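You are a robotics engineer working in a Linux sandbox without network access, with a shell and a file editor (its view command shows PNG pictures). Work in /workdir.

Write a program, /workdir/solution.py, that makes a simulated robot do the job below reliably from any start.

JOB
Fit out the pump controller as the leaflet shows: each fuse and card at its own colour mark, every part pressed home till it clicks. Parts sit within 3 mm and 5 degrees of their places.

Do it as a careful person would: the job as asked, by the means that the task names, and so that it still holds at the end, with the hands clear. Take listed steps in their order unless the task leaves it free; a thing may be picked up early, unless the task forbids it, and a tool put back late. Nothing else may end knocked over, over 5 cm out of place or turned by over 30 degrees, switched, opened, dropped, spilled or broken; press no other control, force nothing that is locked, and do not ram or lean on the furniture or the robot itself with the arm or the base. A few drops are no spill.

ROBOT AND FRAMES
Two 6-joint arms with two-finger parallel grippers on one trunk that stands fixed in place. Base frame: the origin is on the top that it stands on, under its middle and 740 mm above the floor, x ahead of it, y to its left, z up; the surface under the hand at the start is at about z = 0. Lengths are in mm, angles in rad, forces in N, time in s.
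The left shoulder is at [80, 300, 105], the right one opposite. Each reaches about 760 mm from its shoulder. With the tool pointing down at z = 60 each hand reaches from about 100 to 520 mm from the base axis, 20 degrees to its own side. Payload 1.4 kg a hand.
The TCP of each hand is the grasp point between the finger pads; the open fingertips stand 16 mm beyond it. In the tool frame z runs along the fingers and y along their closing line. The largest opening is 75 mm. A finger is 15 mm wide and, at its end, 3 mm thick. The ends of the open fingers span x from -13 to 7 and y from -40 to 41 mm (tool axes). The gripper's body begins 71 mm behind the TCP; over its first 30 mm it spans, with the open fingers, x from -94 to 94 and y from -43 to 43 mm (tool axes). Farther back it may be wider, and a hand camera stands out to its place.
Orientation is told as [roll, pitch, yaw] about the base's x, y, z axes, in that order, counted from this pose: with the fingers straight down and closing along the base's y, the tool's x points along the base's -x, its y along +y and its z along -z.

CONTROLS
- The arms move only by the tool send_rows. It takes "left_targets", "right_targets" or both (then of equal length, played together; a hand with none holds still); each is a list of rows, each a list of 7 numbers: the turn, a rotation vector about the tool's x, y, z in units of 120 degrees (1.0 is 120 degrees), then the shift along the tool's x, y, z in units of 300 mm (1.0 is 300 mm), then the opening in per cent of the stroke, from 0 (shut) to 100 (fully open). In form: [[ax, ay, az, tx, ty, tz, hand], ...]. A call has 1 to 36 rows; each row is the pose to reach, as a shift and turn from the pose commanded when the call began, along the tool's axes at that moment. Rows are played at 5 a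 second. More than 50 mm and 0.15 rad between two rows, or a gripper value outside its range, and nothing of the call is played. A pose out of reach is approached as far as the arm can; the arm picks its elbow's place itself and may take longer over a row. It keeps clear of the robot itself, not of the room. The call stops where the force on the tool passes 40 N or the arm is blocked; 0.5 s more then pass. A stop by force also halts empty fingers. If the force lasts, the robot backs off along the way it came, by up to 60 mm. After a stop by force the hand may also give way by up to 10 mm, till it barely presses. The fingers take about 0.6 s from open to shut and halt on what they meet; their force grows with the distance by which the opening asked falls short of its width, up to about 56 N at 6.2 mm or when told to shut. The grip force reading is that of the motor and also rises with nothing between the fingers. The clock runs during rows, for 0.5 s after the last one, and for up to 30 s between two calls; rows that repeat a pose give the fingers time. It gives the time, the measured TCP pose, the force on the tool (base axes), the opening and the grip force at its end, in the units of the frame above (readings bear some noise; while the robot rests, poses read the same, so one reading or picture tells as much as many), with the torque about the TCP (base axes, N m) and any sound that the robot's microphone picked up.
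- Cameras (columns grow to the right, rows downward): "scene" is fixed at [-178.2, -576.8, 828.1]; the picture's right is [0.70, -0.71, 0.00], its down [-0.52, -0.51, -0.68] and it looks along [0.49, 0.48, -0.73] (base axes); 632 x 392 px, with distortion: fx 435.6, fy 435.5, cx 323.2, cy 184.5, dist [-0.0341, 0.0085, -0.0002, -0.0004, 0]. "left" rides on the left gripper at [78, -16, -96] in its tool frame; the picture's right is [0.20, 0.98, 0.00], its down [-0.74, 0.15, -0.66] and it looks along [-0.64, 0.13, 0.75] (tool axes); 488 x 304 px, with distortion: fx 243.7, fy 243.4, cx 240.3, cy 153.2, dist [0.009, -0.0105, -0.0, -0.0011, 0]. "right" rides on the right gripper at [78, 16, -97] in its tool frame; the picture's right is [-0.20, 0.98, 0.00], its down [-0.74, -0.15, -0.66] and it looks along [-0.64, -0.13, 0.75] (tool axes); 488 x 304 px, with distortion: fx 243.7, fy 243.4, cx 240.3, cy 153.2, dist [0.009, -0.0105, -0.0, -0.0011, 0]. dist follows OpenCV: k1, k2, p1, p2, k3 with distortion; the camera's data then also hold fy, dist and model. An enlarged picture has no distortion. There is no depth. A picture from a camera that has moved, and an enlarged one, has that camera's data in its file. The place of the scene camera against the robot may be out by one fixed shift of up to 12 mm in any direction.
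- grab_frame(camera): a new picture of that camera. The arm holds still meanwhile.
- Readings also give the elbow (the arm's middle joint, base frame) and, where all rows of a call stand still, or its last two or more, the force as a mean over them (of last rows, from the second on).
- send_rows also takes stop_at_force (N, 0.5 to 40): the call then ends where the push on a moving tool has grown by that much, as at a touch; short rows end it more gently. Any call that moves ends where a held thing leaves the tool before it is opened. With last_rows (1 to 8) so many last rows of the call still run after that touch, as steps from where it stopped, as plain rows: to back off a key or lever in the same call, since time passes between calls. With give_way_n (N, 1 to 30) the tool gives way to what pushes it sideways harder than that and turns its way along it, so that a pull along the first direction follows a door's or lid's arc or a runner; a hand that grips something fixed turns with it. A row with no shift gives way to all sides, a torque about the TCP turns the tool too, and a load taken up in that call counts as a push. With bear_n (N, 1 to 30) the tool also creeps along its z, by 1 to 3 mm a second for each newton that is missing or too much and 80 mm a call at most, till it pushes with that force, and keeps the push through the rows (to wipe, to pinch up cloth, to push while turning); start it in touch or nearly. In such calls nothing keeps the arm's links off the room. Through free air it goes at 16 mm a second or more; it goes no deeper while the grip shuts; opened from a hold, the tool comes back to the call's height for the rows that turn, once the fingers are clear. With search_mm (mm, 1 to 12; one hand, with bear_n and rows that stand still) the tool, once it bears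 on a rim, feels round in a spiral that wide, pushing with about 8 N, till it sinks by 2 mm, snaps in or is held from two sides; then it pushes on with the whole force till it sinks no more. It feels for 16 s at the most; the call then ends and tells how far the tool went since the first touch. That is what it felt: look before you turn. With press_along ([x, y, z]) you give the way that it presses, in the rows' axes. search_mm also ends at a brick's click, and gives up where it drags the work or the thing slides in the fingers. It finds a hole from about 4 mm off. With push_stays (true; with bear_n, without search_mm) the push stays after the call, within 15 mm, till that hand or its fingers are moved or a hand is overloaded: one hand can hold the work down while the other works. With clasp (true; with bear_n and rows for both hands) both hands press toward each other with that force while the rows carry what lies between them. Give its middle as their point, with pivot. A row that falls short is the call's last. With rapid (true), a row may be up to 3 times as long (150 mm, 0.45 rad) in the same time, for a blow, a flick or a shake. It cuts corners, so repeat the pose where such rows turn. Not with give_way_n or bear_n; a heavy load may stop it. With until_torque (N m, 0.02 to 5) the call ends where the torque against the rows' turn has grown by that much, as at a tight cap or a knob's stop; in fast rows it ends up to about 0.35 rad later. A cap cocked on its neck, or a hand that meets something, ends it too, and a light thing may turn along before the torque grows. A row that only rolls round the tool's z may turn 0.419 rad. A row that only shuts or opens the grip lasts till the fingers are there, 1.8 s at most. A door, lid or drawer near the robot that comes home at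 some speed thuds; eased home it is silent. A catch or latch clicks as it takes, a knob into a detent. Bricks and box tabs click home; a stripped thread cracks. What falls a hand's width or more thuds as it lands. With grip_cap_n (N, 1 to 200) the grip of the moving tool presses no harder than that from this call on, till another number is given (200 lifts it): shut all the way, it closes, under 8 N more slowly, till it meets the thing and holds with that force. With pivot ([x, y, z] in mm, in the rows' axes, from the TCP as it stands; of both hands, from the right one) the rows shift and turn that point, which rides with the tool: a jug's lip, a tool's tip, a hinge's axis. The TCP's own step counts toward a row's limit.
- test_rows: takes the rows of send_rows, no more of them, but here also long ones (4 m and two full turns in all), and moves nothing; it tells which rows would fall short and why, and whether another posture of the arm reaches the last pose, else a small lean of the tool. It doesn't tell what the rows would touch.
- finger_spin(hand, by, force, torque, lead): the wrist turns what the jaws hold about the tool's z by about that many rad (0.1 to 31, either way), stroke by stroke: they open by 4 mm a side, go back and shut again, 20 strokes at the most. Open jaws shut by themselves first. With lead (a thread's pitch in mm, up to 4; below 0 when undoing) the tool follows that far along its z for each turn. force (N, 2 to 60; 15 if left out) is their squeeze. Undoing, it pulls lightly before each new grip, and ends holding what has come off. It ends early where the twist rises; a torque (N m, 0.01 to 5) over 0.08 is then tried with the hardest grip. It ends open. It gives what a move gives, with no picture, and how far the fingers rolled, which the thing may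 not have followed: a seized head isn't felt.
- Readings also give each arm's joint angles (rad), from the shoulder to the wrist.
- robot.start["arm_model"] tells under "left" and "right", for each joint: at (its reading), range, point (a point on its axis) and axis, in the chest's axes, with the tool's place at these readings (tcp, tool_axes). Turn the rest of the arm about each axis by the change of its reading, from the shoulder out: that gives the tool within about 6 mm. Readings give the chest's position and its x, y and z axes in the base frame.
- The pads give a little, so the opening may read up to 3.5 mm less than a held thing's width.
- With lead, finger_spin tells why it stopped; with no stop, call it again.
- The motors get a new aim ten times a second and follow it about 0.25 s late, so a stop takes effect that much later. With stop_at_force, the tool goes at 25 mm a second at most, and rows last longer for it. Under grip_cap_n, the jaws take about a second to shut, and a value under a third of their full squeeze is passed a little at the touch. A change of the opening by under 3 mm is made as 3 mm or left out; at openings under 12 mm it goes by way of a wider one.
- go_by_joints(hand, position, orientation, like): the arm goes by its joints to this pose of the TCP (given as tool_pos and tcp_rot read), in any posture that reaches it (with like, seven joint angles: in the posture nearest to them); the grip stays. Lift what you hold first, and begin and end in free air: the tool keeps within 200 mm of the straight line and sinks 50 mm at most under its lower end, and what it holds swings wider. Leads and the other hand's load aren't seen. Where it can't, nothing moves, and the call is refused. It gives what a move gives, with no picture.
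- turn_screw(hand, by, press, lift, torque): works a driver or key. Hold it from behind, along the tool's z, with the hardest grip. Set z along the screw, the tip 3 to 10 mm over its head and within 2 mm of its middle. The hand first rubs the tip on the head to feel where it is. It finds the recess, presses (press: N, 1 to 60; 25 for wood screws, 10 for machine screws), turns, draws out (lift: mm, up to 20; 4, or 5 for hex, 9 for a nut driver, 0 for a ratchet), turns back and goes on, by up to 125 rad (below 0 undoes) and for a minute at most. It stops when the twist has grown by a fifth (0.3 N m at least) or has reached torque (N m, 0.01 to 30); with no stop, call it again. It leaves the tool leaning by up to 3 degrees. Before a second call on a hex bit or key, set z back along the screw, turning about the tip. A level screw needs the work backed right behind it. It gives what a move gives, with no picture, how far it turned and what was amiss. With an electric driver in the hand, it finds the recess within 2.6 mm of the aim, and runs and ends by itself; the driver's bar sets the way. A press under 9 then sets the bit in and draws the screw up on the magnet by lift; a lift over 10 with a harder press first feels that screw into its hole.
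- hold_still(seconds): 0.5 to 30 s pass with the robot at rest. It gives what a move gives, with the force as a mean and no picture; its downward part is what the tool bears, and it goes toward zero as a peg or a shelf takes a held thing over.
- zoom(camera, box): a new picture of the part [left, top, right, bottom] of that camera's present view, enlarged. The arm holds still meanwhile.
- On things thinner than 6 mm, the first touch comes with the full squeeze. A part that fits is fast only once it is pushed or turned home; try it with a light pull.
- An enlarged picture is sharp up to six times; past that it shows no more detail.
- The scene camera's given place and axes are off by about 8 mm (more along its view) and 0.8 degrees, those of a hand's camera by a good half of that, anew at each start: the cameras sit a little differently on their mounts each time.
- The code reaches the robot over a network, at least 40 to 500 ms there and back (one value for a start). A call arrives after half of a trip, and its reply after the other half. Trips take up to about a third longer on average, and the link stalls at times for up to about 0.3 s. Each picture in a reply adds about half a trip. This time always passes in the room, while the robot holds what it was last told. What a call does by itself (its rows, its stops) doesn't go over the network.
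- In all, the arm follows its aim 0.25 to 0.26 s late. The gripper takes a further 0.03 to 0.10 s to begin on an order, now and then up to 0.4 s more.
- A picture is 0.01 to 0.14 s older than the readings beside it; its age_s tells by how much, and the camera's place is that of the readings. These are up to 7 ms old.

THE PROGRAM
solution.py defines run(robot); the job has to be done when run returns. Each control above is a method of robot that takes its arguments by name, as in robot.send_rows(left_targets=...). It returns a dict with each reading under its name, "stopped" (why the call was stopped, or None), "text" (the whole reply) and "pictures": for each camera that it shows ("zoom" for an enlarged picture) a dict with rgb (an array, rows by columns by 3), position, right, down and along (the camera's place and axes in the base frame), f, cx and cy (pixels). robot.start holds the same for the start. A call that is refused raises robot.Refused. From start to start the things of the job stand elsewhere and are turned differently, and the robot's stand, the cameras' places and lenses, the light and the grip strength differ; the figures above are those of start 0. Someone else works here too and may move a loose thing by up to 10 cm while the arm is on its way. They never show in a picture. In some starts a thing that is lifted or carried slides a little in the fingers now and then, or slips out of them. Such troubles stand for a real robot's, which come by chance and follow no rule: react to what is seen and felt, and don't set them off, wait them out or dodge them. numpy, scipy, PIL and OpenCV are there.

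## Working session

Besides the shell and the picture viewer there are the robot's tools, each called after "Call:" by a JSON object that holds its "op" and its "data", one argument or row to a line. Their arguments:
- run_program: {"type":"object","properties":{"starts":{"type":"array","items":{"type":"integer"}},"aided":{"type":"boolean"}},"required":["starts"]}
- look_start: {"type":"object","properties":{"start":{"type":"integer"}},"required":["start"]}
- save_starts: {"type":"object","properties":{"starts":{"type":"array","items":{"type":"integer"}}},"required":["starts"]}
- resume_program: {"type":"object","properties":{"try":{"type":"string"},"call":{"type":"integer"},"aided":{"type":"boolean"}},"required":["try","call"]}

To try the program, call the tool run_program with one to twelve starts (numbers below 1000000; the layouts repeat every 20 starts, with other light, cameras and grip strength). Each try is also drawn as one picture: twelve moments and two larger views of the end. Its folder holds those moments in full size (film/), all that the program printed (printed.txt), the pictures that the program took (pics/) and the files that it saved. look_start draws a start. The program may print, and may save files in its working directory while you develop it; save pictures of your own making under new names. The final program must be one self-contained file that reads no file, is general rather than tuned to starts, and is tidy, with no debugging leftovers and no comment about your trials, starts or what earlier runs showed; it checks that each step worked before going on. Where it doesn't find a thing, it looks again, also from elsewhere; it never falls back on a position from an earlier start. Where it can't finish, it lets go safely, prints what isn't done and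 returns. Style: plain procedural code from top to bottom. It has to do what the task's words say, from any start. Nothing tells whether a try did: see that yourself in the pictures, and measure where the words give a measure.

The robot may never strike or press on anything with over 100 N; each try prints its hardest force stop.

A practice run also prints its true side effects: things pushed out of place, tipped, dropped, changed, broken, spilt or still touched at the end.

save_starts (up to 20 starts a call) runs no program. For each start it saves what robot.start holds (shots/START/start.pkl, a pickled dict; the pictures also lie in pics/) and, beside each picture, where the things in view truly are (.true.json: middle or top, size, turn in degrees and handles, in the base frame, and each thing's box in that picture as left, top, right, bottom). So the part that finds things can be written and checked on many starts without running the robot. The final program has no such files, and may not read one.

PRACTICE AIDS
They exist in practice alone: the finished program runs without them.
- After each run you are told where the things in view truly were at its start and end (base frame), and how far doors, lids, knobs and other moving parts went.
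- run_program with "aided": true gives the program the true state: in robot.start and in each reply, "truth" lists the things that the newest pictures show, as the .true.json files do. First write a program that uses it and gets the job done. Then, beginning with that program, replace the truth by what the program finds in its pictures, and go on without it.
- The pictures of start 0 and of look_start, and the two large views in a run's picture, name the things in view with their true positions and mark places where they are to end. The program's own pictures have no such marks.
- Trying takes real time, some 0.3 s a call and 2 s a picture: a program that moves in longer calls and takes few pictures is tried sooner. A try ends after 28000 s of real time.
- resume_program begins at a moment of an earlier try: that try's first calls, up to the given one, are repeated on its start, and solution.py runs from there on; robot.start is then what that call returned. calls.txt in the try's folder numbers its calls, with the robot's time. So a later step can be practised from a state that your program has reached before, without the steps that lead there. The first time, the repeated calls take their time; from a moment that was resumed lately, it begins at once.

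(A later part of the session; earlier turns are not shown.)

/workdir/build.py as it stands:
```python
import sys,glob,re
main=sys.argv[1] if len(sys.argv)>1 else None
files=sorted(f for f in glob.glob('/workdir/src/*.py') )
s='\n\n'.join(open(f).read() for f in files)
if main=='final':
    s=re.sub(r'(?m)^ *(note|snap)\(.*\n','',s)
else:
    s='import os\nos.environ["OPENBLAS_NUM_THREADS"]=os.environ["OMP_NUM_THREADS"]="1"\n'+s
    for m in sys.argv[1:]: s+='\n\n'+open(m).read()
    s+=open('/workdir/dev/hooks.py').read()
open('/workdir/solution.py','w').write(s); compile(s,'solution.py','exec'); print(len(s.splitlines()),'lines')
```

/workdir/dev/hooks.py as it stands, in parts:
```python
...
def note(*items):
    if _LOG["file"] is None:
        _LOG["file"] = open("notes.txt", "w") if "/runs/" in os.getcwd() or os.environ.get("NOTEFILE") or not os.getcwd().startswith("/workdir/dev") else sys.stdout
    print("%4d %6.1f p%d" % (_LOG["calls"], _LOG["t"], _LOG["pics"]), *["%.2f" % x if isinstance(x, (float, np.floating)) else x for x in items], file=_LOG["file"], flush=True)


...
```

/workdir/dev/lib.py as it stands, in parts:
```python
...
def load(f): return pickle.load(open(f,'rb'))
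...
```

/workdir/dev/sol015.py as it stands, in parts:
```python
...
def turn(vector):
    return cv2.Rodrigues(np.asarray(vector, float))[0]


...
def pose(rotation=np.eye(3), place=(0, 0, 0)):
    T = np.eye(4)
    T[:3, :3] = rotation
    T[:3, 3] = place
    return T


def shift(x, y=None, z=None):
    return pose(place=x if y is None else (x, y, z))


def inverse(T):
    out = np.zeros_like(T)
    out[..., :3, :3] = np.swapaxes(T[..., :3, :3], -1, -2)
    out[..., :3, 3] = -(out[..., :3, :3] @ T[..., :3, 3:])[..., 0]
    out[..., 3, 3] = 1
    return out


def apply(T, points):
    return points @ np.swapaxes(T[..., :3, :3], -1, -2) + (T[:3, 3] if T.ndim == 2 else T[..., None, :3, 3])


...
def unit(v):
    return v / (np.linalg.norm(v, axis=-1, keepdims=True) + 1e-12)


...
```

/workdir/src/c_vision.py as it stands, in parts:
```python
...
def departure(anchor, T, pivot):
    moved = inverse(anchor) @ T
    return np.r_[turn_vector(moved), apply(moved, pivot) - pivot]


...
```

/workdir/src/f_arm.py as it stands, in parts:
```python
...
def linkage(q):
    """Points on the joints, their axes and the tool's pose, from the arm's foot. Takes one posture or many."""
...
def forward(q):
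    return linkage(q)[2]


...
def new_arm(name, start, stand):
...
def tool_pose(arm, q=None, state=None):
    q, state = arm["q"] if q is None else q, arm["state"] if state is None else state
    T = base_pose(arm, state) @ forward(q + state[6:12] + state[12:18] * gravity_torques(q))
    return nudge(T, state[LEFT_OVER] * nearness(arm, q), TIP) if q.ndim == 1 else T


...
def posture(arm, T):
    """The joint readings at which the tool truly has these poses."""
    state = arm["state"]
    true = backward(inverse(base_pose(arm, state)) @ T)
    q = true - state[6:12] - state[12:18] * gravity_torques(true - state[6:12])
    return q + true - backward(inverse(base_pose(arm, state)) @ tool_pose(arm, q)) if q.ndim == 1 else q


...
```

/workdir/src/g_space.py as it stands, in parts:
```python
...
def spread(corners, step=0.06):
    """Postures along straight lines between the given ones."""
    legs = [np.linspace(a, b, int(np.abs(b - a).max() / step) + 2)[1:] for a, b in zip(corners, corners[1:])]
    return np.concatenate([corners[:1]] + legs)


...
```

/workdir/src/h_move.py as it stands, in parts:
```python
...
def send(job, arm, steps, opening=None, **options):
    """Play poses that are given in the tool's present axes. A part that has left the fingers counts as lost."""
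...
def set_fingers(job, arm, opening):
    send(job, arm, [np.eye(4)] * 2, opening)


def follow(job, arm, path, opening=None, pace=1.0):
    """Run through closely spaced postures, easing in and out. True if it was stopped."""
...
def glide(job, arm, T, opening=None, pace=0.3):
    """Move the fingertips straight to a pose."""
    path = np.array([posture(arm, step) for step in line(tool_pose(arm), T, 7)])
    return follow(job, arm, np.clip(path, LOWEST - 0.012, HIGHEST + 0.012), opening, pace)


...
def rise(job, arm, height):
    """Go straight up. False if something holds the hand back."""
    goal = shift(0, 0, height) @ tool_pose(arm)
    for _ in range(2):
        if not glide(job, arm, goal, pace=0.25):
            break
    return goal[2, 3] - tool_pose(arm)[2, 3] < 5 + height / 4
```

```bash
cd /workdir; cat src/m_work.py
```

```text
# ---------------------------------------------------------------- taking up, handing over and putting down

def span_of(model):
    return np.linalg.norm(model["size"]) * 1.05 + 8


def doubt_of(angle, distance):
    return np.linalg.inv(information(angle, distance))


def follow_part(view, model, T, doubt, wider):
    """Track a part; if that fails or it has gone far, try with more doubt."""
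    fit = track(view, model, T, doubt)
    step = departure(T, fit["seen"], model["middle"])
    if fit["support"] < 0.38 or fit["colour"] < 0.8 or step @ np.linalg.solve(doubt, step) > 9:
        second = track(view, model, T, wider)
        if second["score"] > fit["score"] - 0.03 * abs(fit["score"]):
            fit = second
    snap("track", view, model, fit["seen"])
    return fit


def made_out(fit):
    return fit["count"] > 10 and (fit["support"] > 0.42 and fit["colour"] > -1.2 or fit["support"] > 0.22 and fit["colour"] > 0.2)


def clamped(arm):
    """The held part's pose in the tool's frame, laid flat between the pads."""
    T, axis, contact = arm["in_hand"], arm["closing"], arm["contact"]
    T = about(apply(T, contact), np.cross(T[:3, axis] * np.sign(T[1, axis]), EY)) @ T
    return shift(0, -apply(T, contact)[1], 0) @ T


def grip(job, arm, part, T, step):
    """Shut the fingers on a part that has this pose. False, with the fingers open again, if the width tells of a miss."""
    in_hand, opening = inverse(tool_pose(arm)) @ T, arm["opening"]
    set_fingers(job, arm, 0)
    note("shut", arm["width"], step["width"])
    if arm["width"] < 0.3 or abs(arm["width"] + 0.8 - step["width"]) > 1.7:
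        set_fingers(job, arm, opening)
        return False
    arm.update(part=part, in_hand=in_hand, closing=np.abs(step["T"][:3, 1]).argmax(), contact=step["contact"], held_width=arm["width"])
    arm["in_hand"] = clamped(arm)
    return True


def look_in_hand(job, arm, slack):
    """Measure how a part sits in the hand, where it may have slid by about so many mm. False if it is gone or cannot be made out."""
    part = arm["part"]
    if part is None:
        return False
    model, arm["in_hand"] = part["model"], clamped(arm)
    T, to_part = part_pose(job, part), np.kron(np.eye(2), arm["in_hand"][:3, :3].T)
    view = photograph(job, arm, apply(T, model["middle"]), span_of(model) + 2 * slack, [part], fix=False)
    doubts = [to_part @ np.diag(np.square([1.2 * DEG, 3.5 * mm * DEG, 1.2 * DEG, mm, 0.5, mm])) @ to_part.T for mm in (slack, 4)]
    fit = follow_part(view, model, T, *doubts)
    note("in hand", fit["support"], fit["colour"], fit["count"], to_part.T @ departure(T, fit["T"], model["middle"]) / ([DEG] * 3 + [1] * 3), arm["width"] - arm["held_width"])
    arm.update(in_hand=inverse(tool_pose(arm)) @ fit["T"], hand_doubt=fit["doubt"])
    return made_out(fit) and abs(arm["width"] - arm["held_width"]) < 2.5


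def blame(part, task, step):
    part["failures"].append((task, step["arm"]["name"], step["T"]))


def work_loose(job, arm):
    """Rock a held part that sticks, pulling a little harder each time. False, with the fingers open, if it stays."""
    low, up = tool_pose(arm)[2, 3], tool_pose(arm)[2, :3]
    for _ in range(8):
        send(job, arm, [pose(turn(angle * DEG * EX), 6 * up) for angle in (4, 8, 8, 0, -8, -8, 0, 8, 8, 0, -8, -8, 0)])
        note("rocked", tool_pose(arm)[2, 3] - low)
        if arm["part"] is None or tool_pose(arm)[2, 3] > low + 20:
            return True
    let_go(job, arm, 12)
    return False


def pick(job, part, step):
    """Take a part up. A last look from just above tells whether it still lies as it did."""
    arm, model = step["arm"], part["model"]
    park(job, other_arm(job, arm))
    if not travel(job, arm, posture(arm, part["T"] @ step["T"] @ shift(0, 0, -STAND_OFF)), step["width"] + 6 + step["room"]):
        note("no way to pick")
        blame(part, "pick", step)
        return False
    before = part["T"]
    view = photograph(job, arm, part["place"], span_of(model) + 35, [part])
    fit = follow_part(view, model, before, doubt_of(2, 1.2 if view["fixed"] else 2.5), doubt_of(7, 4))
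    note("before pick", fit["support"], fit["colour"], departure(before, fit["T"], model["middle"]) / ([DEG] * 3 + [1] * 3))
    if not made_out(fit) or fit["colour"] < -0.35:
        part["doubts"] += 1
        if part["doubts"] > 1:
            blame(part, "pick", step)
        return False
    settle(part, fit["T"], view["camera"][:3, 3])
    goal = part["T"] @ step["T"]
    distance, angle = gap(before, part["T"], model["middle"])
    if distance > 6 or angle > 10:
        return False
    tips = apply(goal, hand_points(step["width"])[HAND_SKIN[:, 2] > 10])
    clearance = (tips[:, 2] - ground(tips)).min()
    goal = shift(0, 0, -0.6 - min(clearance, 0) if -3 < clearance < 1.5 else 0) @ goal
    note("pick", arm["name"], step["room"], clearance, goal[:3, 2], goal[:3, 3])
    held = creep(job, arm, goal, (26, 14, 6)) and grip(job, arm, part, part["T"], step)
    if not rise(job, arm, 40) and held:
        held = work_loose(job, arm)
    if not held:
        blame(part, "pick", step)
    return held


def hand_over(job, part, giving, taking):
    """Pass a part to the other hand. False if the giver still has it, or nobody."""
    giver, taker, model = giving["arm"], taking["arm"], part["model"]
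    planned = giver["in_hand"]
    if not (travel(job, giver, posture(giver, taking["meeting"] @ inverse(planned))) and look_in_hand(job, giver, 1)):
        return False
    if max(np.divide(gap(inverse(planned), inverse(giver["in_hand"]), TIP), (2.2, 6))) > 1:
        return False
    goal = part_pose(job, part) @ taking["T"]
    if not travel(job, taker, posture(taker, goal @ shift(0, 0, -STAND_OFF - 22)), taking["width"] + OPEN_BY) or giver["part"] is None:
        note("no way to take")
        blame(part, "take", taking)
        return False
    T, held = part_pose(job, part), False
    glide(job, taker, T @ taking["T"] @ shift(0, 0, -STAND_OFF))
    view = photograph(job, taker, apply(T, model["middle"]), span_of(model) + 18, [part], fix=False)
    fit = follow_part(view, model, T, giver["hand_doubt"] + doubt_of(1.2, 2), doubt_of(4, 4.5))
    note("to take", fit["support"], fit["colour"], fit["count"], np.kron(np.eye(2), T[:3, :3]) @ departure(T, fit["T"], model["middle"]) / ([DEG] * 3 + [1] * 3))
    if made_out(fit):
        giver_was = tool_pose(giver)
        if creep(job, taker, fit["T"] @ taking["T"], (26, 14, 6)) and giver["part"] is part:
            note("giver pushed", *gap(giver_was, tool_pose(giver), TIP))
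            held = grip(job, taker, part, tool_pose(giver) @ inverse(giver_was) @ fit["T"], taking)
    leaver = giver if held else taker
    if held:
        giver["part"] = None
        set_fingers(job, giver, giver["held_width"] + 0.8 + OPEN_BY)
    else:
        blame(part, "take", taking)
    glide(job, leaver, tool_pose(leaver) @ shift(0, 0, -STAND_OFF - 22), pace=0.2)
    park(job, leaver)
    return held


def put_down(job, arm):
    """Lay the held part on a free place, on one of its faces if the hand allows."""
    part, spots = arm["part"], bench_spots() * (1, 1, 0)
    model, size = part["model"], np.linalg.norm(part["model"]["size"]) / 2
    raised_boxes = some(GROUND, GROUND["hi"][:, 2] > MAT_TOP + 1)
    free = box_gap(spots[:, None] + 10 * EZ, raised_boxes["lo"], raised_boxes["hi"]).min(1)
    for other, T in other_parts(job, part):
        free = np.minimum(free, np.linalg.norm(spots[:, None, :2] - apply(T, other["skin"])[:, :2], axis=2).min(1))
    rim = np.abs(box_gap(spots + 4 * EZ, GROUND["lo"][0] - 1e3 * EZ, GROUND["hi"][0] + 1e3 * EZ))
    out = np.linalg.norm(spots - arm["base"][:3, 3], axis=1)
    cost = 3 * np.exp(np.minimum((size + 5 - np.minimum(free, rim + 12)) / 10, 9)) + np.abs(out - 310) / 60 + np.abs(spots[:, 1]) / 400
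    cost += 1.5 * (ground(spots) < 1) + 3 * np.exp((-225 - spots[:, 0]) / 30)
    turns = [facing(side * axis).T for axis in np.eye(3) for side in (1, -1)] + [DOWN @ arm["in_hand"][:3, :3]]
    options = []
    for spot, (k, R), yaw in itertools.product(np.argsort(cost)[:8], enumerate(turns), range(0, 360, 30)):
        T = pose(turn(yaw * DEG * EZ) @ R, spots[spot]) @ shift(-model["middle"])
        tool = T @ inverse(arm["in_hand"])
        floor, lowest = ground(spots[spot:spot + 1])[0], lowest_point(arm, tool)
        drop = apply(T, model["skin"])[:, 2].min() - lowest
        if tool[2, 2] < -0.6:
            options.append((cost[spot] + drop / 3 + 2 * (1 + tool[2, 2]) + (k == 6), shift(0, 0, floor - lowest + 0.5) @ tool))
    tools = np.array([tool for _, tool in options])
    costs = np.array([cost for cost, _ in options]) + reach_costs(arm, tools, shift(0, 0, 35) @ tools)
    for i in np.argsort(costs)[:15:3]:
        if arm["part"] is part and np.isfinite(costs[i]) and travel(job, arm, posture(arm, shift(0, 0, 25) @ tools[i])):
            glance(job, arm)
            glide(job, arm, shift(0, 0, 8) @ tools[i])
            glide(job, arm, tools[i])
            let_go(job, arm, 12)
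            note("put down", part["name"], part["place"], i)
            return True
    return arm["part"] is None


def let_go(job, arm, by):
    part = arm["part"]
    if part is not None:
        T = part_pose(job, part)
        part.update(T=T, place=apply(T, part["model"]["middle"]))
        arm["part"] = None
    set_fingers(job, arm, arm["held_width"] + 0.8 + by)
    rise(job, arm, 45)


def shove(job, part):
    """Push a lying part away from whatever leaves no room for the fingers. False if there is no way to."""
    middle, points = part["place"], apply(part["T"], part["model"]["skin"])
    heights = surroundings(job, part, middle)

    def crowding(move, radii):
        i, j = np.clip(points[:, :2] + move[:2] - heights["corner"] + 0.5, 0, 2 * RELIEF_SPAN).astype(int).T
        return np.mean([heights["layers"][radius, i, j] > points[:, 2] + 1 for radius in radii])

    tools, moves, costs = [], [], []
    for angle, lean, side in itertools.product(range(0, 360, 15), (0, 20, -20), (0, 180)):
        way = turn(angle * DEG * EZ) @ EX
        faced = points[np.abs((points - middle) @ np.cross(EZ, way)) < 7] - middle
        tip = (middle + way * ((faced @ way).min() - 6)) * (1, 1, 0)
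        tip[2] = max(ground(tip + way * np.arange(0, 12.0, 2)[:, None]).max() + 1.2, points[:, 2].min() + 1) + 0.1 * abs(lean)
        axes = turn(lean * DEG * way) @ turn((angle + 90 + side) * DEG * EZ) @ DOWN
        askew = 1 - np.abs(way @ part["T"][:3, :3]).max()
        for length in (8, 14, 21, 30):
            if crowding(way * length, [0]) > crowding(0 * way, [0]) + 0.01 or crowding(way * length / 2, [0]) > crowding(0 * way, [0]) + 0.01:
                break
            tools.append(pose(axes, tip) @ shift(-1.5, 0, -16))
            moves.append(way * (length + 4))
            costs.append(20 * crowding(way * length, range(2, 15, 3)) + length / 40 + abs(lean) / 40 + 2 * askew)
    if not tools:
        return False
    tools, moves, shut = np.array(tools), np.array(moves), np.zeros(len(tools))
    ends = [np.array([shift(move * share) @ tool for move, tool in zip(moves, tools)]) for share in (0, 0.35, 0.7, 1)]
    costs = np.array(costs) + ROOM_COST[np.min([elbow_room(heights, end, shut, shut) for end in ends], 0)] + job["chance"].uniform(0, 0.4, len(tools))
    costs = {name: costs + reach_costs(arm, tools, shift(0, 0, STAND_OFF) @ tools) + reach_costs(arm, ends[-1], tools) for name, arm in job["arms"].items()}
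    arm = job["arms"][min(costs, key=lambda name: costs[name].min())]
    best = costs[arm["name"]].argmin()
    note("shove", part["name"], arm["name"], costs[arm["name"]][best], moves[best], tools[best][:3, 2])
    if not np.isfinite(costs[arm["name"]][best]):
        return False
    park(job, other_arm(job, arm))
    if not travel(job, arm, posture(arm, tools[best] @ shift(0, 0, -STAND_OFF)), 0):
        return False
    glance(job, arm, middle, 110)
    if creep(job, arm, tools[best], (26, 14, 6)):
        start = tool_pose(arm)
        path = np.array([posture(arm, shift(moves[best] * share) @ start) for share in np.linspace(0, 1, 9)[1:]])
        send(job, arm, inverse(forward(arm["q"])) @ forward(path), stop_at_force=8)
        gone = (tool_pose(arm) - start)[:3, 3] @ unit(moves[best])
        part["T"] = shift(unit(moves[best]) * max(gone - 3, 0)) @ part["T"]
        note("shoved", gone)
    rise(job, arm, 40)
    return True
```

```bash
cd /workdir; cat solution.py | head -60; cat dev/lib.py | head -40; cat dev/ed.py; cat dev/part.py; cat dev/sub.py
```

```text
import numpy as np
from scipy.spatial.transform import Rotation as R
DOWN=np.diag([-1.,1,-1])
def P(p,e):
    T=np.eye(4); T[:3,:3]=R.from_euler('xyz',e).as_matrix()@DOWN; T[:3,3]=p; return T
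def run(robot):
    s=robot.start; T0=P(s['left_tool_pos'],s['left_tcp_rot'])
    for p,e in POSES:
        for d in (0,20,40,60,80,100,130):
            T=np.linalg.inv(T0)@P(np.array(p)-[0,0,d],e)
            M=np.linalg.inv(T0)@P(np.array(p)+[0,0,30],e)
            rows=[[*(R.from_matrix(X[:3,:3]).as_rotvec()/np.radians(120)),*(X[:3,3]/300),50] for X in (M,T)]
            print(p,d,robot.test_rows(left_targets=rows)['text'][:170].replace('\n',' '))
import sys,glob,os
os.environ["OPENBLAS_NUM_THREADS"]="1"
sys.path.insert(0,'/workdir/dev')
from base import sheet
for f in sorted(glob.glob('/workdir/src/*.py')): exec(compile(open(f).read(),f,'exec'))
if 'run' not in dir(): run=None
exec(open('/workdir/dev/hooks.py').read())
def load(f): return pickle.load(open(f,'rb'))
def calls(run):
    f=open(f'/workdir/runs/{run}/log.pk','rb'); out=[]
    try:
        while True: out.append(pickle.load(f))
    except (EOFError,pickle.UnpicklingError): return out
def fat(s,extra=[]):
    v=dict(s); v['image']=cv2.GaussianBlur(s['rgb'].astype(np.float32)/255,(0,0),0.7)*np.float32(s['gain'])
    v['robot']=[(dict(m,colour=m['colour']*0+HIDDEN,corners=m['lo'][:,None]+CORNERS*(m['hi']-m['lo'])[:,None]),T) for m,T in s['robot']]
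    v['riders']=s.get('riders',[]); v['things']=[(KIT,np.eye(4))]+v['robot']+extra; background(v,v['things']); return v
def draw(view,things,S=1,others=[]):
    im=cv2.resize(view['rgb'],None,fx=S,fy=S,interpolation=cv2.INTER_CUBIC); sc=placed(list(things)+list(others),view['camera'])
    for i in range(len(things)):
        for u,v in outline(view,sc,i,2)['pixels']: cv2.circle(im,(int((u+.5)*S),int((v+.5)*S)),0,(255,255,0) if i%2==0 else (255,0,255))
    return im
def myname(n):
    for k in MODELS:
        if all(w in n for w in k.split()): return k
def crop(view,model,T,size=240,overlay=True,pad=1.15):
    loc=inverse(view['camera'])@T; c=apply(loc,model['middle']); u=project(view,c); r=np.linalg.norm(model['size'])/2*view['f']/np.linalg.norm(c)*pad
    k=size/(2*r); M=np.array([[k,0,size/2-k*u[0]],[0,k,size/2-k*u[1]]])
    im=cv2.warpAffine(view['rgb'],M,(size,size),flags=cv2.INTER_CUBIC)
    im=np.uint8(255*np.clip(im/255*1.15,0,1)**0.8)
    if overlay:
        for p in outline(view,[(model,loc)],0,max(2,5/k))['pixels']:
            a=M@np.r_[p,1]; cv2.circle(im,(int(a[0]+.5),int(a[1]+.5)),0,(255,255,0))
    return im
def sweep_of(run,k=0,known=None):
    S,Ts,arms,stand=load(f'/workdir/runs/{run}/sweep{k}.pk')
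    Ts=Ts if known is None else known
    for a in arms.values(): a['part']=None; a.setdefault('misses',0); a.setdefault('stand',stand)
    job=dict(arms=arms,stand=stand,chance=np.random.default_rng(1),parts=[dict(name=name, model=MODELS[name], T=T, place=None, home=False, tries=0, doubts=0, failures=[], leads=[], refuted=[]) for name,T in zip(ORDER,Ts)])
    return job,[fat(dict(s,rgb=cv2.imdecode(s['rgb'],1)),other_parts(job)) for s in S]
def sub(f,a,b,n=1):
    s=open('/workdir/src/'+f).read(); assert s.count(a)>=1,(f,a); open('/workdir/src/'+f,'w').write(s.replace(a,b,n))
def swap(f,name,new):
    import re
    s=open('/workdir/src/'+f).read(); m=re.search(r'(?ms)^def '+name+r'\(.*?(?=^\S|\Z)',s); assert m,name
    open('/workdir/src/'+f,'w').write(s[:m.start()]+new.strip('\n')+('\n\n\n' if m.end()<len(s) and new.strip() else '\n' if new.strip() else '')+s[m.end():])

def fit_parts(job):
    start = int(os.getcwd().split("start")[-1]); _LOG["limit"] = LIMIT
    keep("lay", [p["T"] for p in job["parts"]]); keep("arms", job["arms"])
    for word in SUBSETS[start].split(","):
        group = [p for p in job["parts"] if word in p["name"] and not p["home"] and not p["tries"]]
        part = min(group, key=lambda p: 0 if p["T"] is None else -apply(p["T"], p["model"]["middle"])[2])
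        while not part["home"] and part["tries"] < 3:
            try_part(job, part)
LIMIT = 560
SUBSETS = {20: "wireless,red fuse,converter,plug", 22: "plug,processor,cooler,fuse", 24: "green fuse,relay,red card", 28: "converter,plug,white card,relay",
           32: "card,card,fuse,relay", 26: "converter,processor,cooler,plug", 31: "relay,fuse,card,plug", 37: "fuse,converter,plug,card"}
```

```bash
cd /workdir; cat > dev/q.py <<'E'
import sys,pickle
def recs(run):
    f=open('/workdir/runs/%s/log.pk'%run,'rb'); out=[pickle.load(f)]
    while 1:
        try: out.append(pickle.load(f))
        except Exception: return out
if __name__=='__main__':
    R=recs(sys.argv[1])
    for i,r in enumerate(R[1:],1):
        if sys.argv[2] in r[2].get('text',''):
            t=r[2]['text']; k=t.find(sys.argv[2]); print(i,r[2]['time_s'],{a:b for a,b in r[1].items() if 'targets' not in a},[ (a,len(b)) for a,b in r[1].items() if 'targets' in a],t[max(0,k-200):k+200].replace('\n',' | '))
E
python dev/q.py 018_start41 "robot's body"; python dev/q.py 018_start48 "robot's body"
```

```text
853 1753.2 {'bear_n': 30, 'press_along': [0.27943704922008467, 0.032853920192023524, 0.9596017691996969]} [('left_targets', 14)] 4.6 | left_joint angles: [0.812, 0.679, 0.0, 1.148, 1.079, 1.773, 0.791] | left_elbow: [188.0, 165.1, 310.0] | left hand out of reach, approached as far as the arm can: row 3 (row 3: the arm would meet the robot's body; short by 0.0 mm and 0.0 rad) | right_tool_pos: [382.8, -103.4, 100.7] | right_tcp_rot: [0.897, -0.313, 0.14] | right_contact_force: [-1.6, -0.4, 0.1] | right_mean force: [-1.15, -0.32, 0.05] | rig
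854 1754.3 {'bear_n': 30, 'press_along': [0.29019727700224807, 0.04485927140981062, 0.9559148425404124]} [('left_targets', 14)] 3.8 | left_joint angles: [0.812, 0.679, 0.0, 1.148, 1.079, 1.773, 0.791] | left_elbow: [188.0, 165.1, 310.0] | left hand out of reach, approached as far as the arm can: row 1 (row 1: the arm would meet the robot's body; short by 0.0 mm and 0.0 rad) | right_tool_pos: [382.8, -103.4, 100.7] | right_tcp_rot: [0.897, -0.313, 0.14] | right_contact_force: [-1.5, -0.4, 0.1] | right_torque: [-0.01, -0.01, -0.02] | right_
866 1773.5 {'bear_n': 30, 'press_along': [0.28547279825211264, 0.03739072692253798, 0.9576571489830338]} [('left_targets', 14)] 54.6 | left_joint angles: [0.812, 0.67, 0.0, 1.166, 1.065, 1.775, 0.794] | left_elbow: [187.0, 166.0, 311.8] | left hand out of reach, approached as far as the arm can: row 4 (row 4: the arm would meet the robot's body; short by 0.0 mm and 0.0 rad) | right_tool_pos: [382.9, -103.6, 100.7] | right_tcp_rot: [0.897, -0.313, 0.14] | right_contact_force: [-0.2, -0.9, 0.3] | right_mean force: [0.22, -0.05, 0.08] | righ
867 1774.6 {'bear_n': 30, 'press_along': [0.29344681571367737, 0.04944474142323906, 0.9546958593673129]} [('left_targets', 14)] 3.8 | left_joint angles: [0.812, 0.668, 0.0, 1.171, 1.059, 1.775, 0.794] | left_elbow: [186.0, 167.2, 311.8] | left hand out of reach, approached as far as the arm can: row 1 (row 1: the arm would meet the robot's body; short by 0.0 mm and 0.0 rad) | right_tool_pos: [382.9, -103.6, 100.7] | right_tcp_rot: [0.897, -0.313, 0.14] | right_contact_force: [-0.1, 0.5, 0.8] | right_torque: [-0.02, -0.01, 0.0] | right_wid
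884 1817.0 {'bear_n': 24, 'press_along': [0.25309100989417044, 0.006868195260538203, 0.9674180940031111], 'search_mm': 3} [('left_targets', 10)] .9 | left_joint angles: [0.803, 0.716, 0.0, 1.08, 1.134, 1.763, 0.787] | left_elbow: [194.0, 160.9, 303.9] | left hand out of reach, approached as far as the arm can: row 10 (row 10: the arm would meet the robot's body; short by 0.0 mm and 0.0 rad) | right_tool_pos: [382.8, -103.5, 100.7] | right_tcp_rot: [0.897, -0.313, 0.14] | right_contact_force: [0.8, 0.4, 0.3] | right_mean force: [-0.02, -0.06, -0.07] | righ
885 1819.6 {'bear_n': 30, 'press_along': [0.2660989554763745, 0.032350913703173556, 0.9634027009911027]} [('left_targets', 14)] 3.8 | left_joint angles: [0.801, 0.675, 0.0, 1.161, 1.066, 1.758, 0.784] | left_elbow: [188.9, 167.1, 310.9] | left hand out of reach, approached as far as the arm can: row 8 (row 8: the arm would meet the robot's body; short by 0.0 mm and 0.0 rad) | right_tool_pos: [382.8, -103.5, 100.7] | right_tcp_rot: [0.897, -0.313, 0.14] | right_contact_force: [0.4, 0.1, -0.6] | right_mean force: [-0.12, -0.15, 0.13] | righ
886 1820.8 {'bear_n': 30, 'press_along': [0.28292145647971656, 0.05839558317093258, 0.9573637789939216]} [('left_targets', 14)] 4.3 | left_joint angles: [0.801, 0.675, 0.0, 1.161, 1.065, 1.758, 0.784] | left_elbow: [188.9, 167.1, 310.9] | left hand out of reach, approached as far as the arm can: row 1 (row 1: the arm would meet the robot's body; short by 0.0 mm and 0.0 rad) | right_tool_pos: [382.8, -103.5, 100.7] | right_tcp_rot: [0.897, -0.313, 0.14] | right_contact_force: [0.5, 0.5, 0.2] | right_torque: [0.01, 0.0, -0.01] | right_width
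979 1690.2 {'bear_n': 30, 'press_along': [0.5659349875097363, -0.0004473306845068672, 0.8244497497165085]} [('left_targets', 14)] 4.9 | left_joint angles: [0.991, 0.702, 0.0, 1.176, 0.859, 2.025, 0.981] | left_elbow: [164.0, 140.7, 307.2] | left hand out of reach, approached as far as the arm can: row 7 (row 7: the arm would meet the robot's body; short by 0.0 mm and 0.0 rad) | right_tool_pos: [359.7, -207.5, 143.2] | right_tcp_rot: [0.773, -0.438, 0.312] | right_contact_force: [-0.4, 0.7, 0.0] | right_mean force: [-0.5, -0.3, -0.15] | righ
```

```bash
cd /workdir; cat > solution.py <<'E'
import numpy as np
from scipy.spatial.transform import Rotation as R
DOWN=np.diag([-1.,1,-1])
def P(p,e):
    T=np.eye(4); T[:3,:3]=R.from_euler('xyz',e).as_matrix()@DOWN; T[:3,3]=p; return T
POSES=[((381.7,-35.2,62.2),(-0.03,-0.308,0.007)),((374.9,-108.1,60.1),(-0.124,-0.586,0.122)),((381.7,35.2,62.2),(0,0,0)),((381.7,135.2,62.2),(0,0,0)),((280,0,62.2),(0,0,0)),((330,0,62.2),(0,0,0)),((380,300,62.2),(0,0,0)),((450,100,62.2),(0,-.2,0)),((280,150,62.2),(0,0,0)),((187,338,49),(0,0,0))]
def run(robot):
    s=robot.start; T0=P(s['left_tool_pos'],s['left_tcp_rot'])
    for p,e in POSES:
        for d in range(0,200,10):
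            T=np.linalg.inv(T0)@P(np.array(p)-[0,0,d],e)
            M=np.linalg.inv(T0)@P(np.array(p)+[0,0,30],e)
            rows=[[*(R.from_matrix(X[:3,:3]).as_rotvec()/np.radians(120)),*(X[:3,3]/300),50] for X in (M,T)]
            t=robot.test_rows(left_targets=rows)['text']
            if 'would' in t or 'short' in t and 'row 2' in t: break
        print(p,d,t[:200].replace('\n',' '))
E
```

```text
(no output)
```

Call:
{"op": "run_program", "data": {
  "starts": [41],
  "aided": true
}}

```text
start 41: the program ran to its end; ended at 83 s after 181 calls; force stops 0; side effects: none; picture: runs/019_start41/film.png
truly, at the start (base frame, mm): converter module middle [406.0, 418.0, 18.0], turned 123.0 degrees; wireless module middle [279.0, 395.0, 17.0], turned 140.0 degrees; processor module middle [522.0, 337.0, 17.0], turned -175.0 degrees; finned cooler middle [136.0, 421.0, 11.0], turned 1.0 degrees; red blade fuse middle [325.0, -254.0, 20.0], turned -90.0 degrees; yellow blade fuse middle [361.0, -134.0, 11.0], turned -35.0 degrees; blue blade fuse middle [280.0, -273.0, 11.0], turned 47.0 degrees; green blade fuse middle [347.0, -189.0, 11.0], turned -78.0 degrees; terminal plug middle [189.0, -169.0, 7.0], turned 139.0 degrees; terminal plug middle [277.0, -373.0, 7.0], turned -103.0 degrees; terminal plug middle [178.0, -357.0, 7.0], turned 28.0 degrees; terminal plug middle [332.0, -368.0, 7.0], turned -61.0 degrees; cube relay middle [475.0, -162.0, 21.0], turned 111.0 degrees; cube relay middle [395.0, -198.0, 29.0], turned -90.0 degrees; cube relay middle [480.0, -216.0, 21.0], turned 149.0 degrees; cube relay middle [395.0, -308.0, 29.0], turned -90.0 degrees
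truly, at the end (base frame, mm): converter module middle [406.0, 418.0, 18.0], turned 123.0 degrees; wireless module middle [279.0, 395.0, 17.0], turned 140.0 degrees; processor module middle [522.0, 337.0, 17.0], turned -175.0 degrees; finned cooler middle [136.0, 421.0, 11.0], turned 1.0 degrees; red blade fuse middle [325.0, -254.0, 20.0], turned -90.0 degrees; yellow blade fuse middle [361.0, -134.0, 11.0], turned -35.0 degrees; blue blade fuse middle [280.0, -273.0, 11.0], turned 47.0 degrees; green blade fuse middle [347.0, -189.0, 11.0], turned -78.0 degrees; terminal plug middle [189.0, -169.0, 7.0], turned 139.0 degrees; terminal plug middle [277.0, -373.0, 7.0], turned -103.0 degrees; terminal plug middle [178.0, -357.0, 7.0], turned 28.0 degrees; terminal plug middle [332.0, -368.0, 7.0], turned -61.0 degrees; cube relay middle [475.0, -162.0, 21.0], turned 111.0 degrees; cube relay middle [395.0, -198.0, 29.0], turned -90.0 degrees; cube relay middle [480.0, -216.0, 21.0], turned 149.0 degrees; cube relay middle [395.0, -308.0, 29.0], turned -90.0 degrees
(381.7, -35.2, 62.2) 190 every row is in reach
(374.9, -108.1, 60.1) 190 every row is in reach
(381.7, 35.2, 62.2) 190 every row is in reach
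(381.7, 135.2, 62.2) 190 every row is in reach
(280, 0, 62.2) 190 every row is in reach
(330, 0, 62.2) 190 every row is in reach
(380, 300, 62.2) 190 every row is in reach
(450, 100, 62.2) 190 every row is in reach
(280, 150, 62.2) 190 every row is in reach
(187, 338, 49) 0 left hand would fall short: row 2 (row 2: the arm would meet the robot's body; short by 29.0 mm and 0.0 rad; no clear posture reaches the last pose from here; it does with the tool turned by [-0.192,
```

```bash
cd /workdir; cat > dev/x_push.py <<'E'

STIFF = np.array([80, 80, 80, 10, 10, 10.])
def _go(job, arm, q):
    follow(job, arm, spread([arm["q"], q], 0.02))
def run(robot):
    start = robot.start
    job = dict(robot=robot, arms={n: new_arm(n, start, np.eye(4)) for n in SIDES})
    arm = job["arms"]["left"]; out = []
    set_fingers(job, arm, 0)
    for place, lean, side, yaw in (((170, 70, 0), 0, 0, 0), ((470, 150, 8), 0, 0, 0), ((500, 20, 8), 22, 0, 0), ((470, 150, 8), 0, 20, 0), ((460, 220, 8), -12, 0, 60)):
        o = unit((np.array(place) - (60, 300, 0)) * (1, 1, 0))
        T = pose(turn(side * DEG * o) @ turn(lean * DEG * np.cross(o, EZ)) @ turn(yaw * DEG * EZ) @ DOWN, place) @ shift(0, 0, -16)
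        _go(job, arm, posture(arm, shift(0, 0, 90) @ T))
        for h in (40, 25, 18): glide(job, arm, shift(0, 0, h) @ T)
        down = -tool_pose(arm)[2, :3]
        send(job, arm, [shift(down * d) for d in range(2, 40, 2)], stop_at_force=3)
        r = send(job, arm, [shift(down * 4)] * 2)
        q0, T0 = arm["q"].copy(), tool_pose(arm)
        points, axes, Tq = linkage(q0)
        lever = (np.cross(axes, apply(Tq, TIP) - points) @ -EZ) / 1000
        note("posture", q0, lever, r["left_contact_force"])
        d = np.zeros(6)
        for F in (5, 10, 16, 22, 28, 34, 20, 10, 0):
            new = lever * F / STIFF
            r = send(job, arm, inverse(forward(q0 + d)) @ forward(q0 + np.linspace(d, new, 5)[[1, 2, 3, 4, 4]]))
            d = new
            dep = np.kron(np.eye(2), T0[:3, :3]) @ departure(T0, tool_pose(arm), TIP) / ([DEG] * 3 + [1] * 3)
            note(F, dep, (arm["q"] - q0) / DEG, r.get("left_contact_force"), r.get("left_torque"), r["stopped"], "short" in r.get("text", ""))
            out.append((q0, lever, F, arm["q"].copy(), r))
        rise(job, arm, 80)
E
python build.py dev/x_push.py
```

```text
2616 lines
```

Call:
{"op": "run_program", "data": {
  "starts": [41],
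  "aided": true
}}

```text
start 41: the program ran to its end; ended at 169 s after 81 calls; force stops 0; side effects: none; picture: runs/020_start41/film.png
truly, at the start (base frame, mm): converter module middle [406.0, 418.0, 18.0], turned 123.0 degrees; wireless module middle [279.0, 395.0, 17.0], turned 140.0 degrees; processor module middle [522.0, 337.0, 17.0], turned -175.0 degrees; finned cooler middle [136.0, 421.0, 11.0], turned 1.0 degrees; red blade fuse middle [325.0, -254.0, 20.0], turned -90.0 degrees; yellow blade fuse middle [361.0, -134.0, 11.0], turned -35.0 degrees; blue blade fuse middle [280.0, -273.0, 11.0], turned 47.0 degrees; green blade fuse middle [347.0, -189.0, 11.0], turned -78.0 degrees; terminal plug middle [189.0, -169.0, 7.0], turned 139.0 degrees; terminal plug middle [277.0, -373.0, 7.0], turned -103.0 degrees; terminal plug middle [178.0, -357.0, 7.0], turned 28.0 degrees; terminal plug middle [332.0, -368.0, 7.0], turned -61.0 degrees; cube relay middle [475.0, -162.0, 21.0], turned 111.0 degrees; cube relay middle [395.0, -198.0, 29.0], turned -90.0 degrees; cube relay middle [480.0, -216.0, 21.0], turned 149.0 degrees; cube relay middle [395.0, -308.0, 29.0], turned -90.0 degrees
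truly, at the end (base frame, mm): converter module middle [406.0, 418.0, 18.0], turned 123.0 degrees; wireless module middle [279.0, 395.0, 17.0], turned 140.0 degrees; processor module middle [522.0, 337.0, 17.0], turned -175.0 degrees; finned cooler middle [136.0, 421.0, 11.0], turned 1.0 degrees; red blade fuse middle [325.0, -254.0, 20.0], turned -90.0 degrees; yellow blade fuse middle [361.0, -134.0, 11.0], turned -35.0 degrees; blue blade fuse middle [280.0, -273.0, 11.0], turned 47.0 degrees; green blade fuse middle [347.0, -189.0, 11.0], turned -78.0 degrees; terminal plug middle [189.0, -169.0, 7.0], turned 139.0 degrees; terminal plug middle [277.0, -373.0, 7.0], turned -103.0 degrees; terminal plug middle [178.0, -357.0, 7.0], turned 28.0 degrees; terminal plug middle [332.0, -368.0, 7.0], turned -61.0 degrees; cube relay middle [475.0, -162.0, 21.0], turned 112.0 degrees; cube relay middle [395.0, -198.0, 29.0], turned -90.0 degrees; cube relay middle [480.0, -216.0, 21.0], turned 149.0 degrees; cube relay middle [395.0, -308.0, 29.0], turned -90.0 degrees
```

```bash
cd /workdir; cut -c14-200 runs/020_start41/notes.txt
```

```text
0 posture [-0.99 -1.46  1.91  1.12 -0.   -0.98] [ 0.    0.23  0.2  -0.02 -0.04 -0.  ] [1.8, -0.9, 3.7]
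0 5 [-0.23 -0.29  0.17  1.08  0.74 -0.4 ] [ 0.21 -0.33  0.42 -0.44 -0.11  0.04] [-0.4, -0.2, 8.1] [0.04, -0.06, -0.01] False False
0 10 [-0.12 -0.17 -0.    0.95  0.87 -0.7 ] [ 0.21 -0.16  0.33 -0.36 -0.08  0.21] [-0.8, 1.4, 12.7] [-0.05, -0.18, 0.02] False False
0 16 [-0.   -0.29 -0.11  0.78  0.9  -1.1 ] [ 0.07 -0.11  0.35 -0.4  -0.24  0.19] [0.9, 0.6, 19.3] [-0.03, -0.1, 0.03] False False
0 22 [ 0.17 -0.29 -0.11  0.68  1.05 -1.4 ] [ 0.01  0.02  0.28 -0.31 -0.33  0.12] [0.1, 0.5, 23.6] [-0.03, -0.08, -0.01] False False
0 28 [ 0.92  0.11  0.   -0.43  3.86 -5.  ] [ 0.09  0.58  0.64 -0.4  -0.42  0.09] [0.3, 0.2, 27.3] [-0.09, -0.11, 0.0] False False
0 34 [ 1.09  0.11 -0.11 -0.83  3.9  -5.3 ] [-0.04  0.7   0.58 -0.31 -0.51  0.07] [0.0, 0.4, 33.5] [-0.06, -0.15, 0.06] False False
0 20 [ 0.17 -0.29 -0.11  0.78  1.05 -1.3 ] [ 0.02  0.02  0.26 -0.29 -0.33  0.14] [2.0, 0.5, 22.0] [0.03, -0.1, 0.0] False False
0 10 [ 0.11 -0.23  0.    0.66  0.73 -0.8 ] [ 0.03 -0.02  0.18 -0.19 -0.25  0.03] [0.5, 1.0, 12.6] [0.03, -0.13, -0.01] False False
0 0 [-0.4   0.   -0.    0.2   0.09  0.  ] [ 0.19 -0.3   0.34 -0.37  0.22  0.19] [0.5, -0.1, 2.7] [0.03, -0.04, -0.01] False False
0 WARN left hand out of reach, approached as far as the arm can
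0 posture [-0.32 -0.67  0.65  1.6   0.   -0.32] [ 0.    0.42  0.21 -0.04 -0.01  0.  ] [0.7, -0.3, 1.4]
0 5 [  0.23   0.46   0.11   0.37   0.56 -11.9 ] [ 0.06  0.82  1.28 -1.6  -0.07 -0.05] [-0.9, 0.4, 0.1] [-0.02, 0.02, -0.02] False False
0 10 [  0.34   0.29  -0.     0.32  -0.4  -12.7 ] [-0.12  0.73  1.61 -1.96 -0.24 -0.12] [4.7, -1.2, 5.5] [-0.01, 0.02, 0.01] False False
0 16 [  0.51   0.57   0.17   0.54   1.14 -13.5 ] [ 0.05  1.13  1.11 -1.53 -0.31 -0.12] [-1.1, 1.2, 11.1] [-0.02, -0.11, -0.01] False False
0 22 [  0.63   0.92   0.22   0.54   1.47 -14.1 ] [ 0.09  1.66  0.33 -0.93 -0.31 -0.14] [-2.4, 0.9, 16.6] [-0.01, -0.23, 0.01] False False
0 28 [  0.51   0.57   0.23   0.24   1.14 -15.1 ] [ 0.04  1.04  1.65 -1.98 -0.31 -0.19] [0.2, -0.5, 21.8] [0.03, -0.01, -0.02] False False
0 34 [  0.74   1.09   0.11  -1.1    1.81 -17.1 ] [ 0.04  1.42  1.5  -1.65 -0.36 -0.08] [-1.2, 0.2, 27.9] [-0.03, -0.13, 0.08] False False
0 20 [  0.34   0.52   0.17   0.26   0.9  -14.  ] [ 0.06  0.9   1.64 -1.94 -0.16 -0.11] [-2.4, 0.7, 13.5] [0.03, -0.05, -0.01] False False
0 10 [  0.34   0.63   0.11   0.62   0.6  -12.7 ] [ 0.05  1.22  0.77 -1.29 -0.13 -0.06] [-4.2, 1.4, 5.7] [-0.05, -0.08, 0.01] False False
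0 0 [-0.06  0.11 -0.11 -0.03 -0.12 -3.2 ] [ 0.01  0.13  0.5  -0.55  0.09  0.12] [-7.2, 1.6, -0.9] [0.0, -0.05, 0.0] False False
0 posture [-0.52 -0.78  0.84  1.12  0.02 -0.53] [ 0.    0.5   0.31  0.06 -0.02  0.01] [1.3, -0.3, 0.8]
0 5 [  1.72   2.24  -0.07  -7.49   6.44 -12.88] [ 0.08  1.01  0.51  1.28 -0.31  0.28] [0.9, -1.1, 3.6] [0.03, 0.04, 0.0] False False
0 10 [  1.88   2.36  -0.13  -7.92   6.98 -13.7 ] [ 0.08  1.08  0.53  1.38 -0.36  0.37] [2.4, -1.6, 7.5] [0.02, 0.01, 0.05] False False
0 16 [  2.36   2.89  -0.16  -9.27   7.41 -15.26] [-0.01  1.61 -0.19  2.27 -0.53  0.36] [-0.2, 0.0, 14.0] [-0.05, 0.0, 0.03] False False
0 22 [  2.36   2.89  -0.16 -10.57   8.71 -16.66] [ 0.05  1.14  0.96  1.59 -0.51  0.41] [1.6, -1.2, 18.9] [-0.06, 0.0, 0.01] False False
0 28 [  2.63   3.42  -0.21 -13.01   9.37 -19.41] [-0.01  1.26  1.28  1.74 -0.48  0.38] [1.6, 0.0, 25.0] [-0.08, -0.02, -0.06] False False
0 STOPPED stopped in row 5 (left hand): the arm was blocked (hand on something outside); the commanded pose is now the m
0 34 [  0.85   1.93  -0.17  -5.91   3.01 -12.61] [0.05 1.02 0.63 0.44 0.28 0.13] [1.4, -0.2, 1.9] [0.0, -0.02, -0.03] stopped in row 5 (left hand): the arm was blocked (hand on something 
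0 20 [-4.87 -5.83  0.43 11.09 -8.18 35.92] [ 0.27 -5.62  3.89 -5.76  1.15 -0.74] [-4.7, 1.7, -1.4] [0.01, -0.06, -0.03] False False
0 10 [-10.44 -13.39   1.17  26.   -16.46  85.2 ] [  0.59 -11.38   6.38 -11.86   1.86  -1.78] [-5.3, 2.5, -2.3] [-0.06, -0.05, 0.0] False False
0 0 [-16.51 -20.4    0.98  34.   -23.61 138.47] [  0.95 -16.96   8.48 -17.53   3.58  -2.57] [-0.1, 0.5, 0.1] [-0.01, -0.02, -0.03] False False
0 WARN left hand out of reach, approached as far as the arm can
0 posture [-0.45 -0.63  0.6   1.65 -0.35 -0.46] [ 0.    0.41  0.2  -0.05  0.04 -0.01] [2.2, -1.0, 0.3]
0 5 [-0.68  0.24  0.1   0.63 -3.48 -8.27] [-0.07  0.65  0.54 -1.22  0.72 -0.14] [-1.9, 0.9, 2.6] [-0.01, -0.02, -0.03] False False
0 10 [-0.96  0.42  0.3   0.56 -4.04 -8.9 ] [ 0.01  0.85  0.26 -1.07  1.06 -0.25] [-2.1, 1.0, 5.8] [0.0, -0.02, 0.04] False False
0 16 [ -1.25   0.31   0.21   0.2   -4.62 -10.02] [-0.    0.42  1.24 -1.87  1.27 -0.17] [0.3, -0.4, 14.7] [0.05, 0.06, 0.01] False False
0 22 [ -1.36   0.65   0.26  -0.19  -5.05 -10.74] [ 0.03  0.8   0.72 -1.46  1.51 -0.17] [1.5, 0.4, 18.8] [-0.01, 0.01, 0.03] False False
0 28 [ -1.47   0.71   0.25  -0.41  -5.28 -11.65] [ 0.04  0.76  0.97 -1.69  1.64 -0.14] [-0.8, 1.7, 24.0] [0.06, -0.01, -0.02] False False
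0 34 [ -1.75   1.23   0.4   -1.96  -5.75 -13.89] [ 0.1   0.93  1.17 -1.69  2.12 -0.21] [-0.3, 1.5, 28.7] [0.07, 0.06, 0.0] False False
0 20 [ -1.76   0.71   0.5   -0.03  -5.35 -10.77] [ 0.17  0.78  0.67 -1.49  1.91 -0.26] [-2.8, 1.6, 15.0] [0.05, 0.03, -0.02] False False
0 10 [-1.08  0.3   0.4   0.69 -3.37 -9.1 ] [ 0.12  0.56  0.81 -1.49  1.11 -0.25] [3.2, -2.1, 7.8] [0.03, 0.04, 0.04] False False
0 0 [ 0.    0.17 -0.11 -0.23 -0.4  -1.3 ] [-0.04  0.18 -0.02 -0.03  0.07  0.08] [-6.7, 4.2, -1.6] [-0.02, -0.07, 0.01] False False
0 WARN left hand out of reach, approached as far as the arm can
0 posture [-0.11 -0.69  0.69  1.76 -0.02 -1.16] [ 0.    0.39  0.19 -0.07 -0.04 -0.01] [-1.0, 0.6, -0.1]
0 5 [  0.6   -0.21   0.11   4.66   1.76 -12.4 ] [ 0.05  1.33  0.27 -1.75 -0.6  -0.17] [-1.0, -0.3, 0.7] [0.0, 0.04, 0.02] False False
0 10 [  1.34  -0.3   -0.02   6.08   3.37 -16.8 ] [-0.03  1.81  0.3  -2.26 -1.34 -0.27] [-2.7, 0.0, 4.5] [0.01, -0.06, 0.02] False False
0 16 [  1.45  -0.23   0.09   6.86   3.49 -17.89] [-0.03  2.18 -0.13 -2.12 -1.42 -0.4 ] [1.3, 0.8, 10.7] [0.04, 0.0, 0.0] False False
0 22 [  1.49  -0.39   0.1    6.9    4.   -18.5 ] [ 0.01  1.96  0.37 -2.54 -1.48 -0.37] [3.0, -0.1, 16.9] [0.08, 0.04, 0.0] False False
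0 28 [  1.68  -0.29   0.2    7.28   4.65 -19.39] [ 0.04  2.22  0.1  -2.42 -1.64 -0.48] [0.6, -1.1, 22.1] [0.06, -0.13, 0.02] False False
0 34 [  1.84  -0.12   0.19   7.23   4.69 -20.18] [-0.01  2.5  -0.2  -2.21 -1.77 -0.55] [-2.7, -1.2, 26.6] [0.02, -0.15, 0.05] False False
0 20 [  1.59   0.02  -0.04   7.1    3.64 -17.98] [-0.06  2.68 -0.96 -1.52 -1.55 -0.33] [-2.5, 0.2, 12.7] [0.04, -0.05, 0.04] False False
0 10 [  1.3   -0.14   0.2    6.64   2.95 -16.59] [-0.03  2.19 -0.4  -1.78 -1.24 -0.48] [2.3, 0.1, 5.2] [0.02, 0.0, 0.02] False False
0 0 [ 0.25  0.45  0.2   0.18 -0.14 -4.67] [-0.07  0.73 -0.17 -0.09 -0.15 -0.3 ] [0.0, 0.4, -0.5] [0.03, 0.0, 0.01] False False
0 cpu 0.99 wall 217.48 MB 90.92
```

```bash
cd /workdir; cat > solution.py <<'E'
import numpy as np
from scipy.spatial.transform import Rotation as R
DOWN=np.diag([-1.,1,-1])
def P(p,e):
    T=np.eye(4); T[:3,:3]=R.from_euler('xyz',e).as_matrix()@DOWN; T[:3,3]=p; return T
POSES=[((381.7,-35.2,62.2),(-0.03,-0.308,0.007),[382.8,-103.4,100.7],[0.897,-0.313,0.14]),((374.9,-108.1,60.1),(-0.124,-0.586,0.122),[359.7,-207.5,143.2],[0.773,-0.438,0.312])]
def run(robot):
    s=robot.start; T0=P(s['left_tool_pos'],s['left_tcp_rot'])
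    for p,e,rp,re in POSES:
        r=robot.go_by_joints(hand='right',position=rp,orientation=re); print(r['right_tool_pos'])
        for d in range(0,200,10):
            T=np.linalg.inv(T0)@P(np.array(p)-[0,0,d],e)
            M=np.linalg.inv(T0)@P(np.array(p)+[0,0,30],e)
            rows=[[*(R.from_matrix(X[:3,:3]).as_rotvec()/np.radians(120)),*(X[:3,3]/300),50] for X in (M,T)]
            t=robot.test_rows(left_targets=rows)['text']
            if 'would' in t or 'short' in t and 'row 2' in t: break
        print(p,d,t[:200].replace('\n',' '))
E
```

```text
(no output)
```

Call:
{"op": "run_program", "data": {
  "starts": [41],
  "aided": true
}}

```text
start 41: the program ran to its end; ended at 7 s after 10 calls; force stops 0; side effects: none; picture: runs/021_start41/film.png
truly, at the start (base frame, mm): converter module middle [406.0, 418.0, 18.0], turned 123.0 degrees; wireless module middle [279.0, 395.0, 17.0], turned 140.0 degrees; processor module middle [522.0, 337.0, 17.0], turned -175.0 degrees; finned cooler middle [136.0, 421.0, 11.0], turned 1.0 degrees; red blade fuse middle [325.0, -254.0, 20.0], turned -90.0 degrees; yellow blade fuse middle [361.0, -134.0, 11.0], turned -35.0 degrees; blue blade fuse middle [280.0, -273.0, 11.0], turned 47.0 degrees; green blade fuse middle [347.0, -189.0, 11.0], turned -78.0 degrees; terminal plug middle [189.0, -169.0, 7.0], turned 139.0 degrees; terminal plug middle [277.0, -373.0, 7.0], turned -103.0 degrees; terminal plug middle [178.0, -357.0, 7.0], turned 28.0 degrees; terminal plug middle [332.0, -368.0, 7.0], turned -61.0 degrees; cube relay middle [475.0, -162.0, 21.0], turned 111.0 degrees; cube relay middle [395.0, -198.0, 29.0], turned -90.0 degrees; cube relay middle [480.0, -216.0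, 21.0], turned 149.0 degrees; cube relay middle [395.0, -308.0, 29.0], turned -90.0 degrees
truly, at the end (base frame, mm): converter module middle [406.0, 418.0, 18.0], turned 123.0 degrees; wireless module middle [279.0, 395.0, 17.0], turned 140.0 degrees; processor module middle [522.0, 337.0, 17.0], turned -175.0 degrees; finned cooler middle [136.0, 421.0, 11.0], turned 1.0 degrees; red blade fuse middle [325.0, -254.0, 20.0], turned -90.0 degrees; yellow blade fuse middle [361.0, -134.0, 11.0], turned -35.0 degrees; blue blade fuse middle [280.0, -273.0, 11.0], turned 47.0 degrees; green blade fuse middle [347.0, -189.0, 11.0], turned -78.0 degrees; terminal plug middle [189.0, -169.0, 7.0], turned 139.0 degrees; terminal plug middle [277.0, -373.0, 7.0], turned -103.0 degrees; terminal plug middle [178.0, -357.0, 7.0], turned 28.0 degrees; terminal plug middle [332.0, -368.0, 7.0], turned -61.0 degrees; cube relay middle [475.0, -162.0, 21.0], turned 111.0 degrees; cube relay middle [395.0, -198.0, 29.0], turned -90.0 degrees; cube relay middle [480.0, -216.0, 21.0], turned 149.0 degrees; red output card middle [297.0, 295.0, 12.0], turned -80.0 degrees
[384.8, -102.9, 100.3]
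(381.7, -35.2, 62.2) 20 left hand would fall short: row 2 (row 2: the arm would meet the other arm; short by 6.0 mm and 0.0 rad; no clear posture reaches the last pose from here; it does with the tool turned by [-0.244, 0.0,
[359.4, -207.5, 141.3]
(374.9, -108.1, 60.1) 40 left hand would fall short: row 2 (row 2: the arm would meet the other arm; short by 9.0 mm and 0.0 rad; no clear posture reaches the last pose from here; it does with the tool turned by [-0.209, -0.0
```

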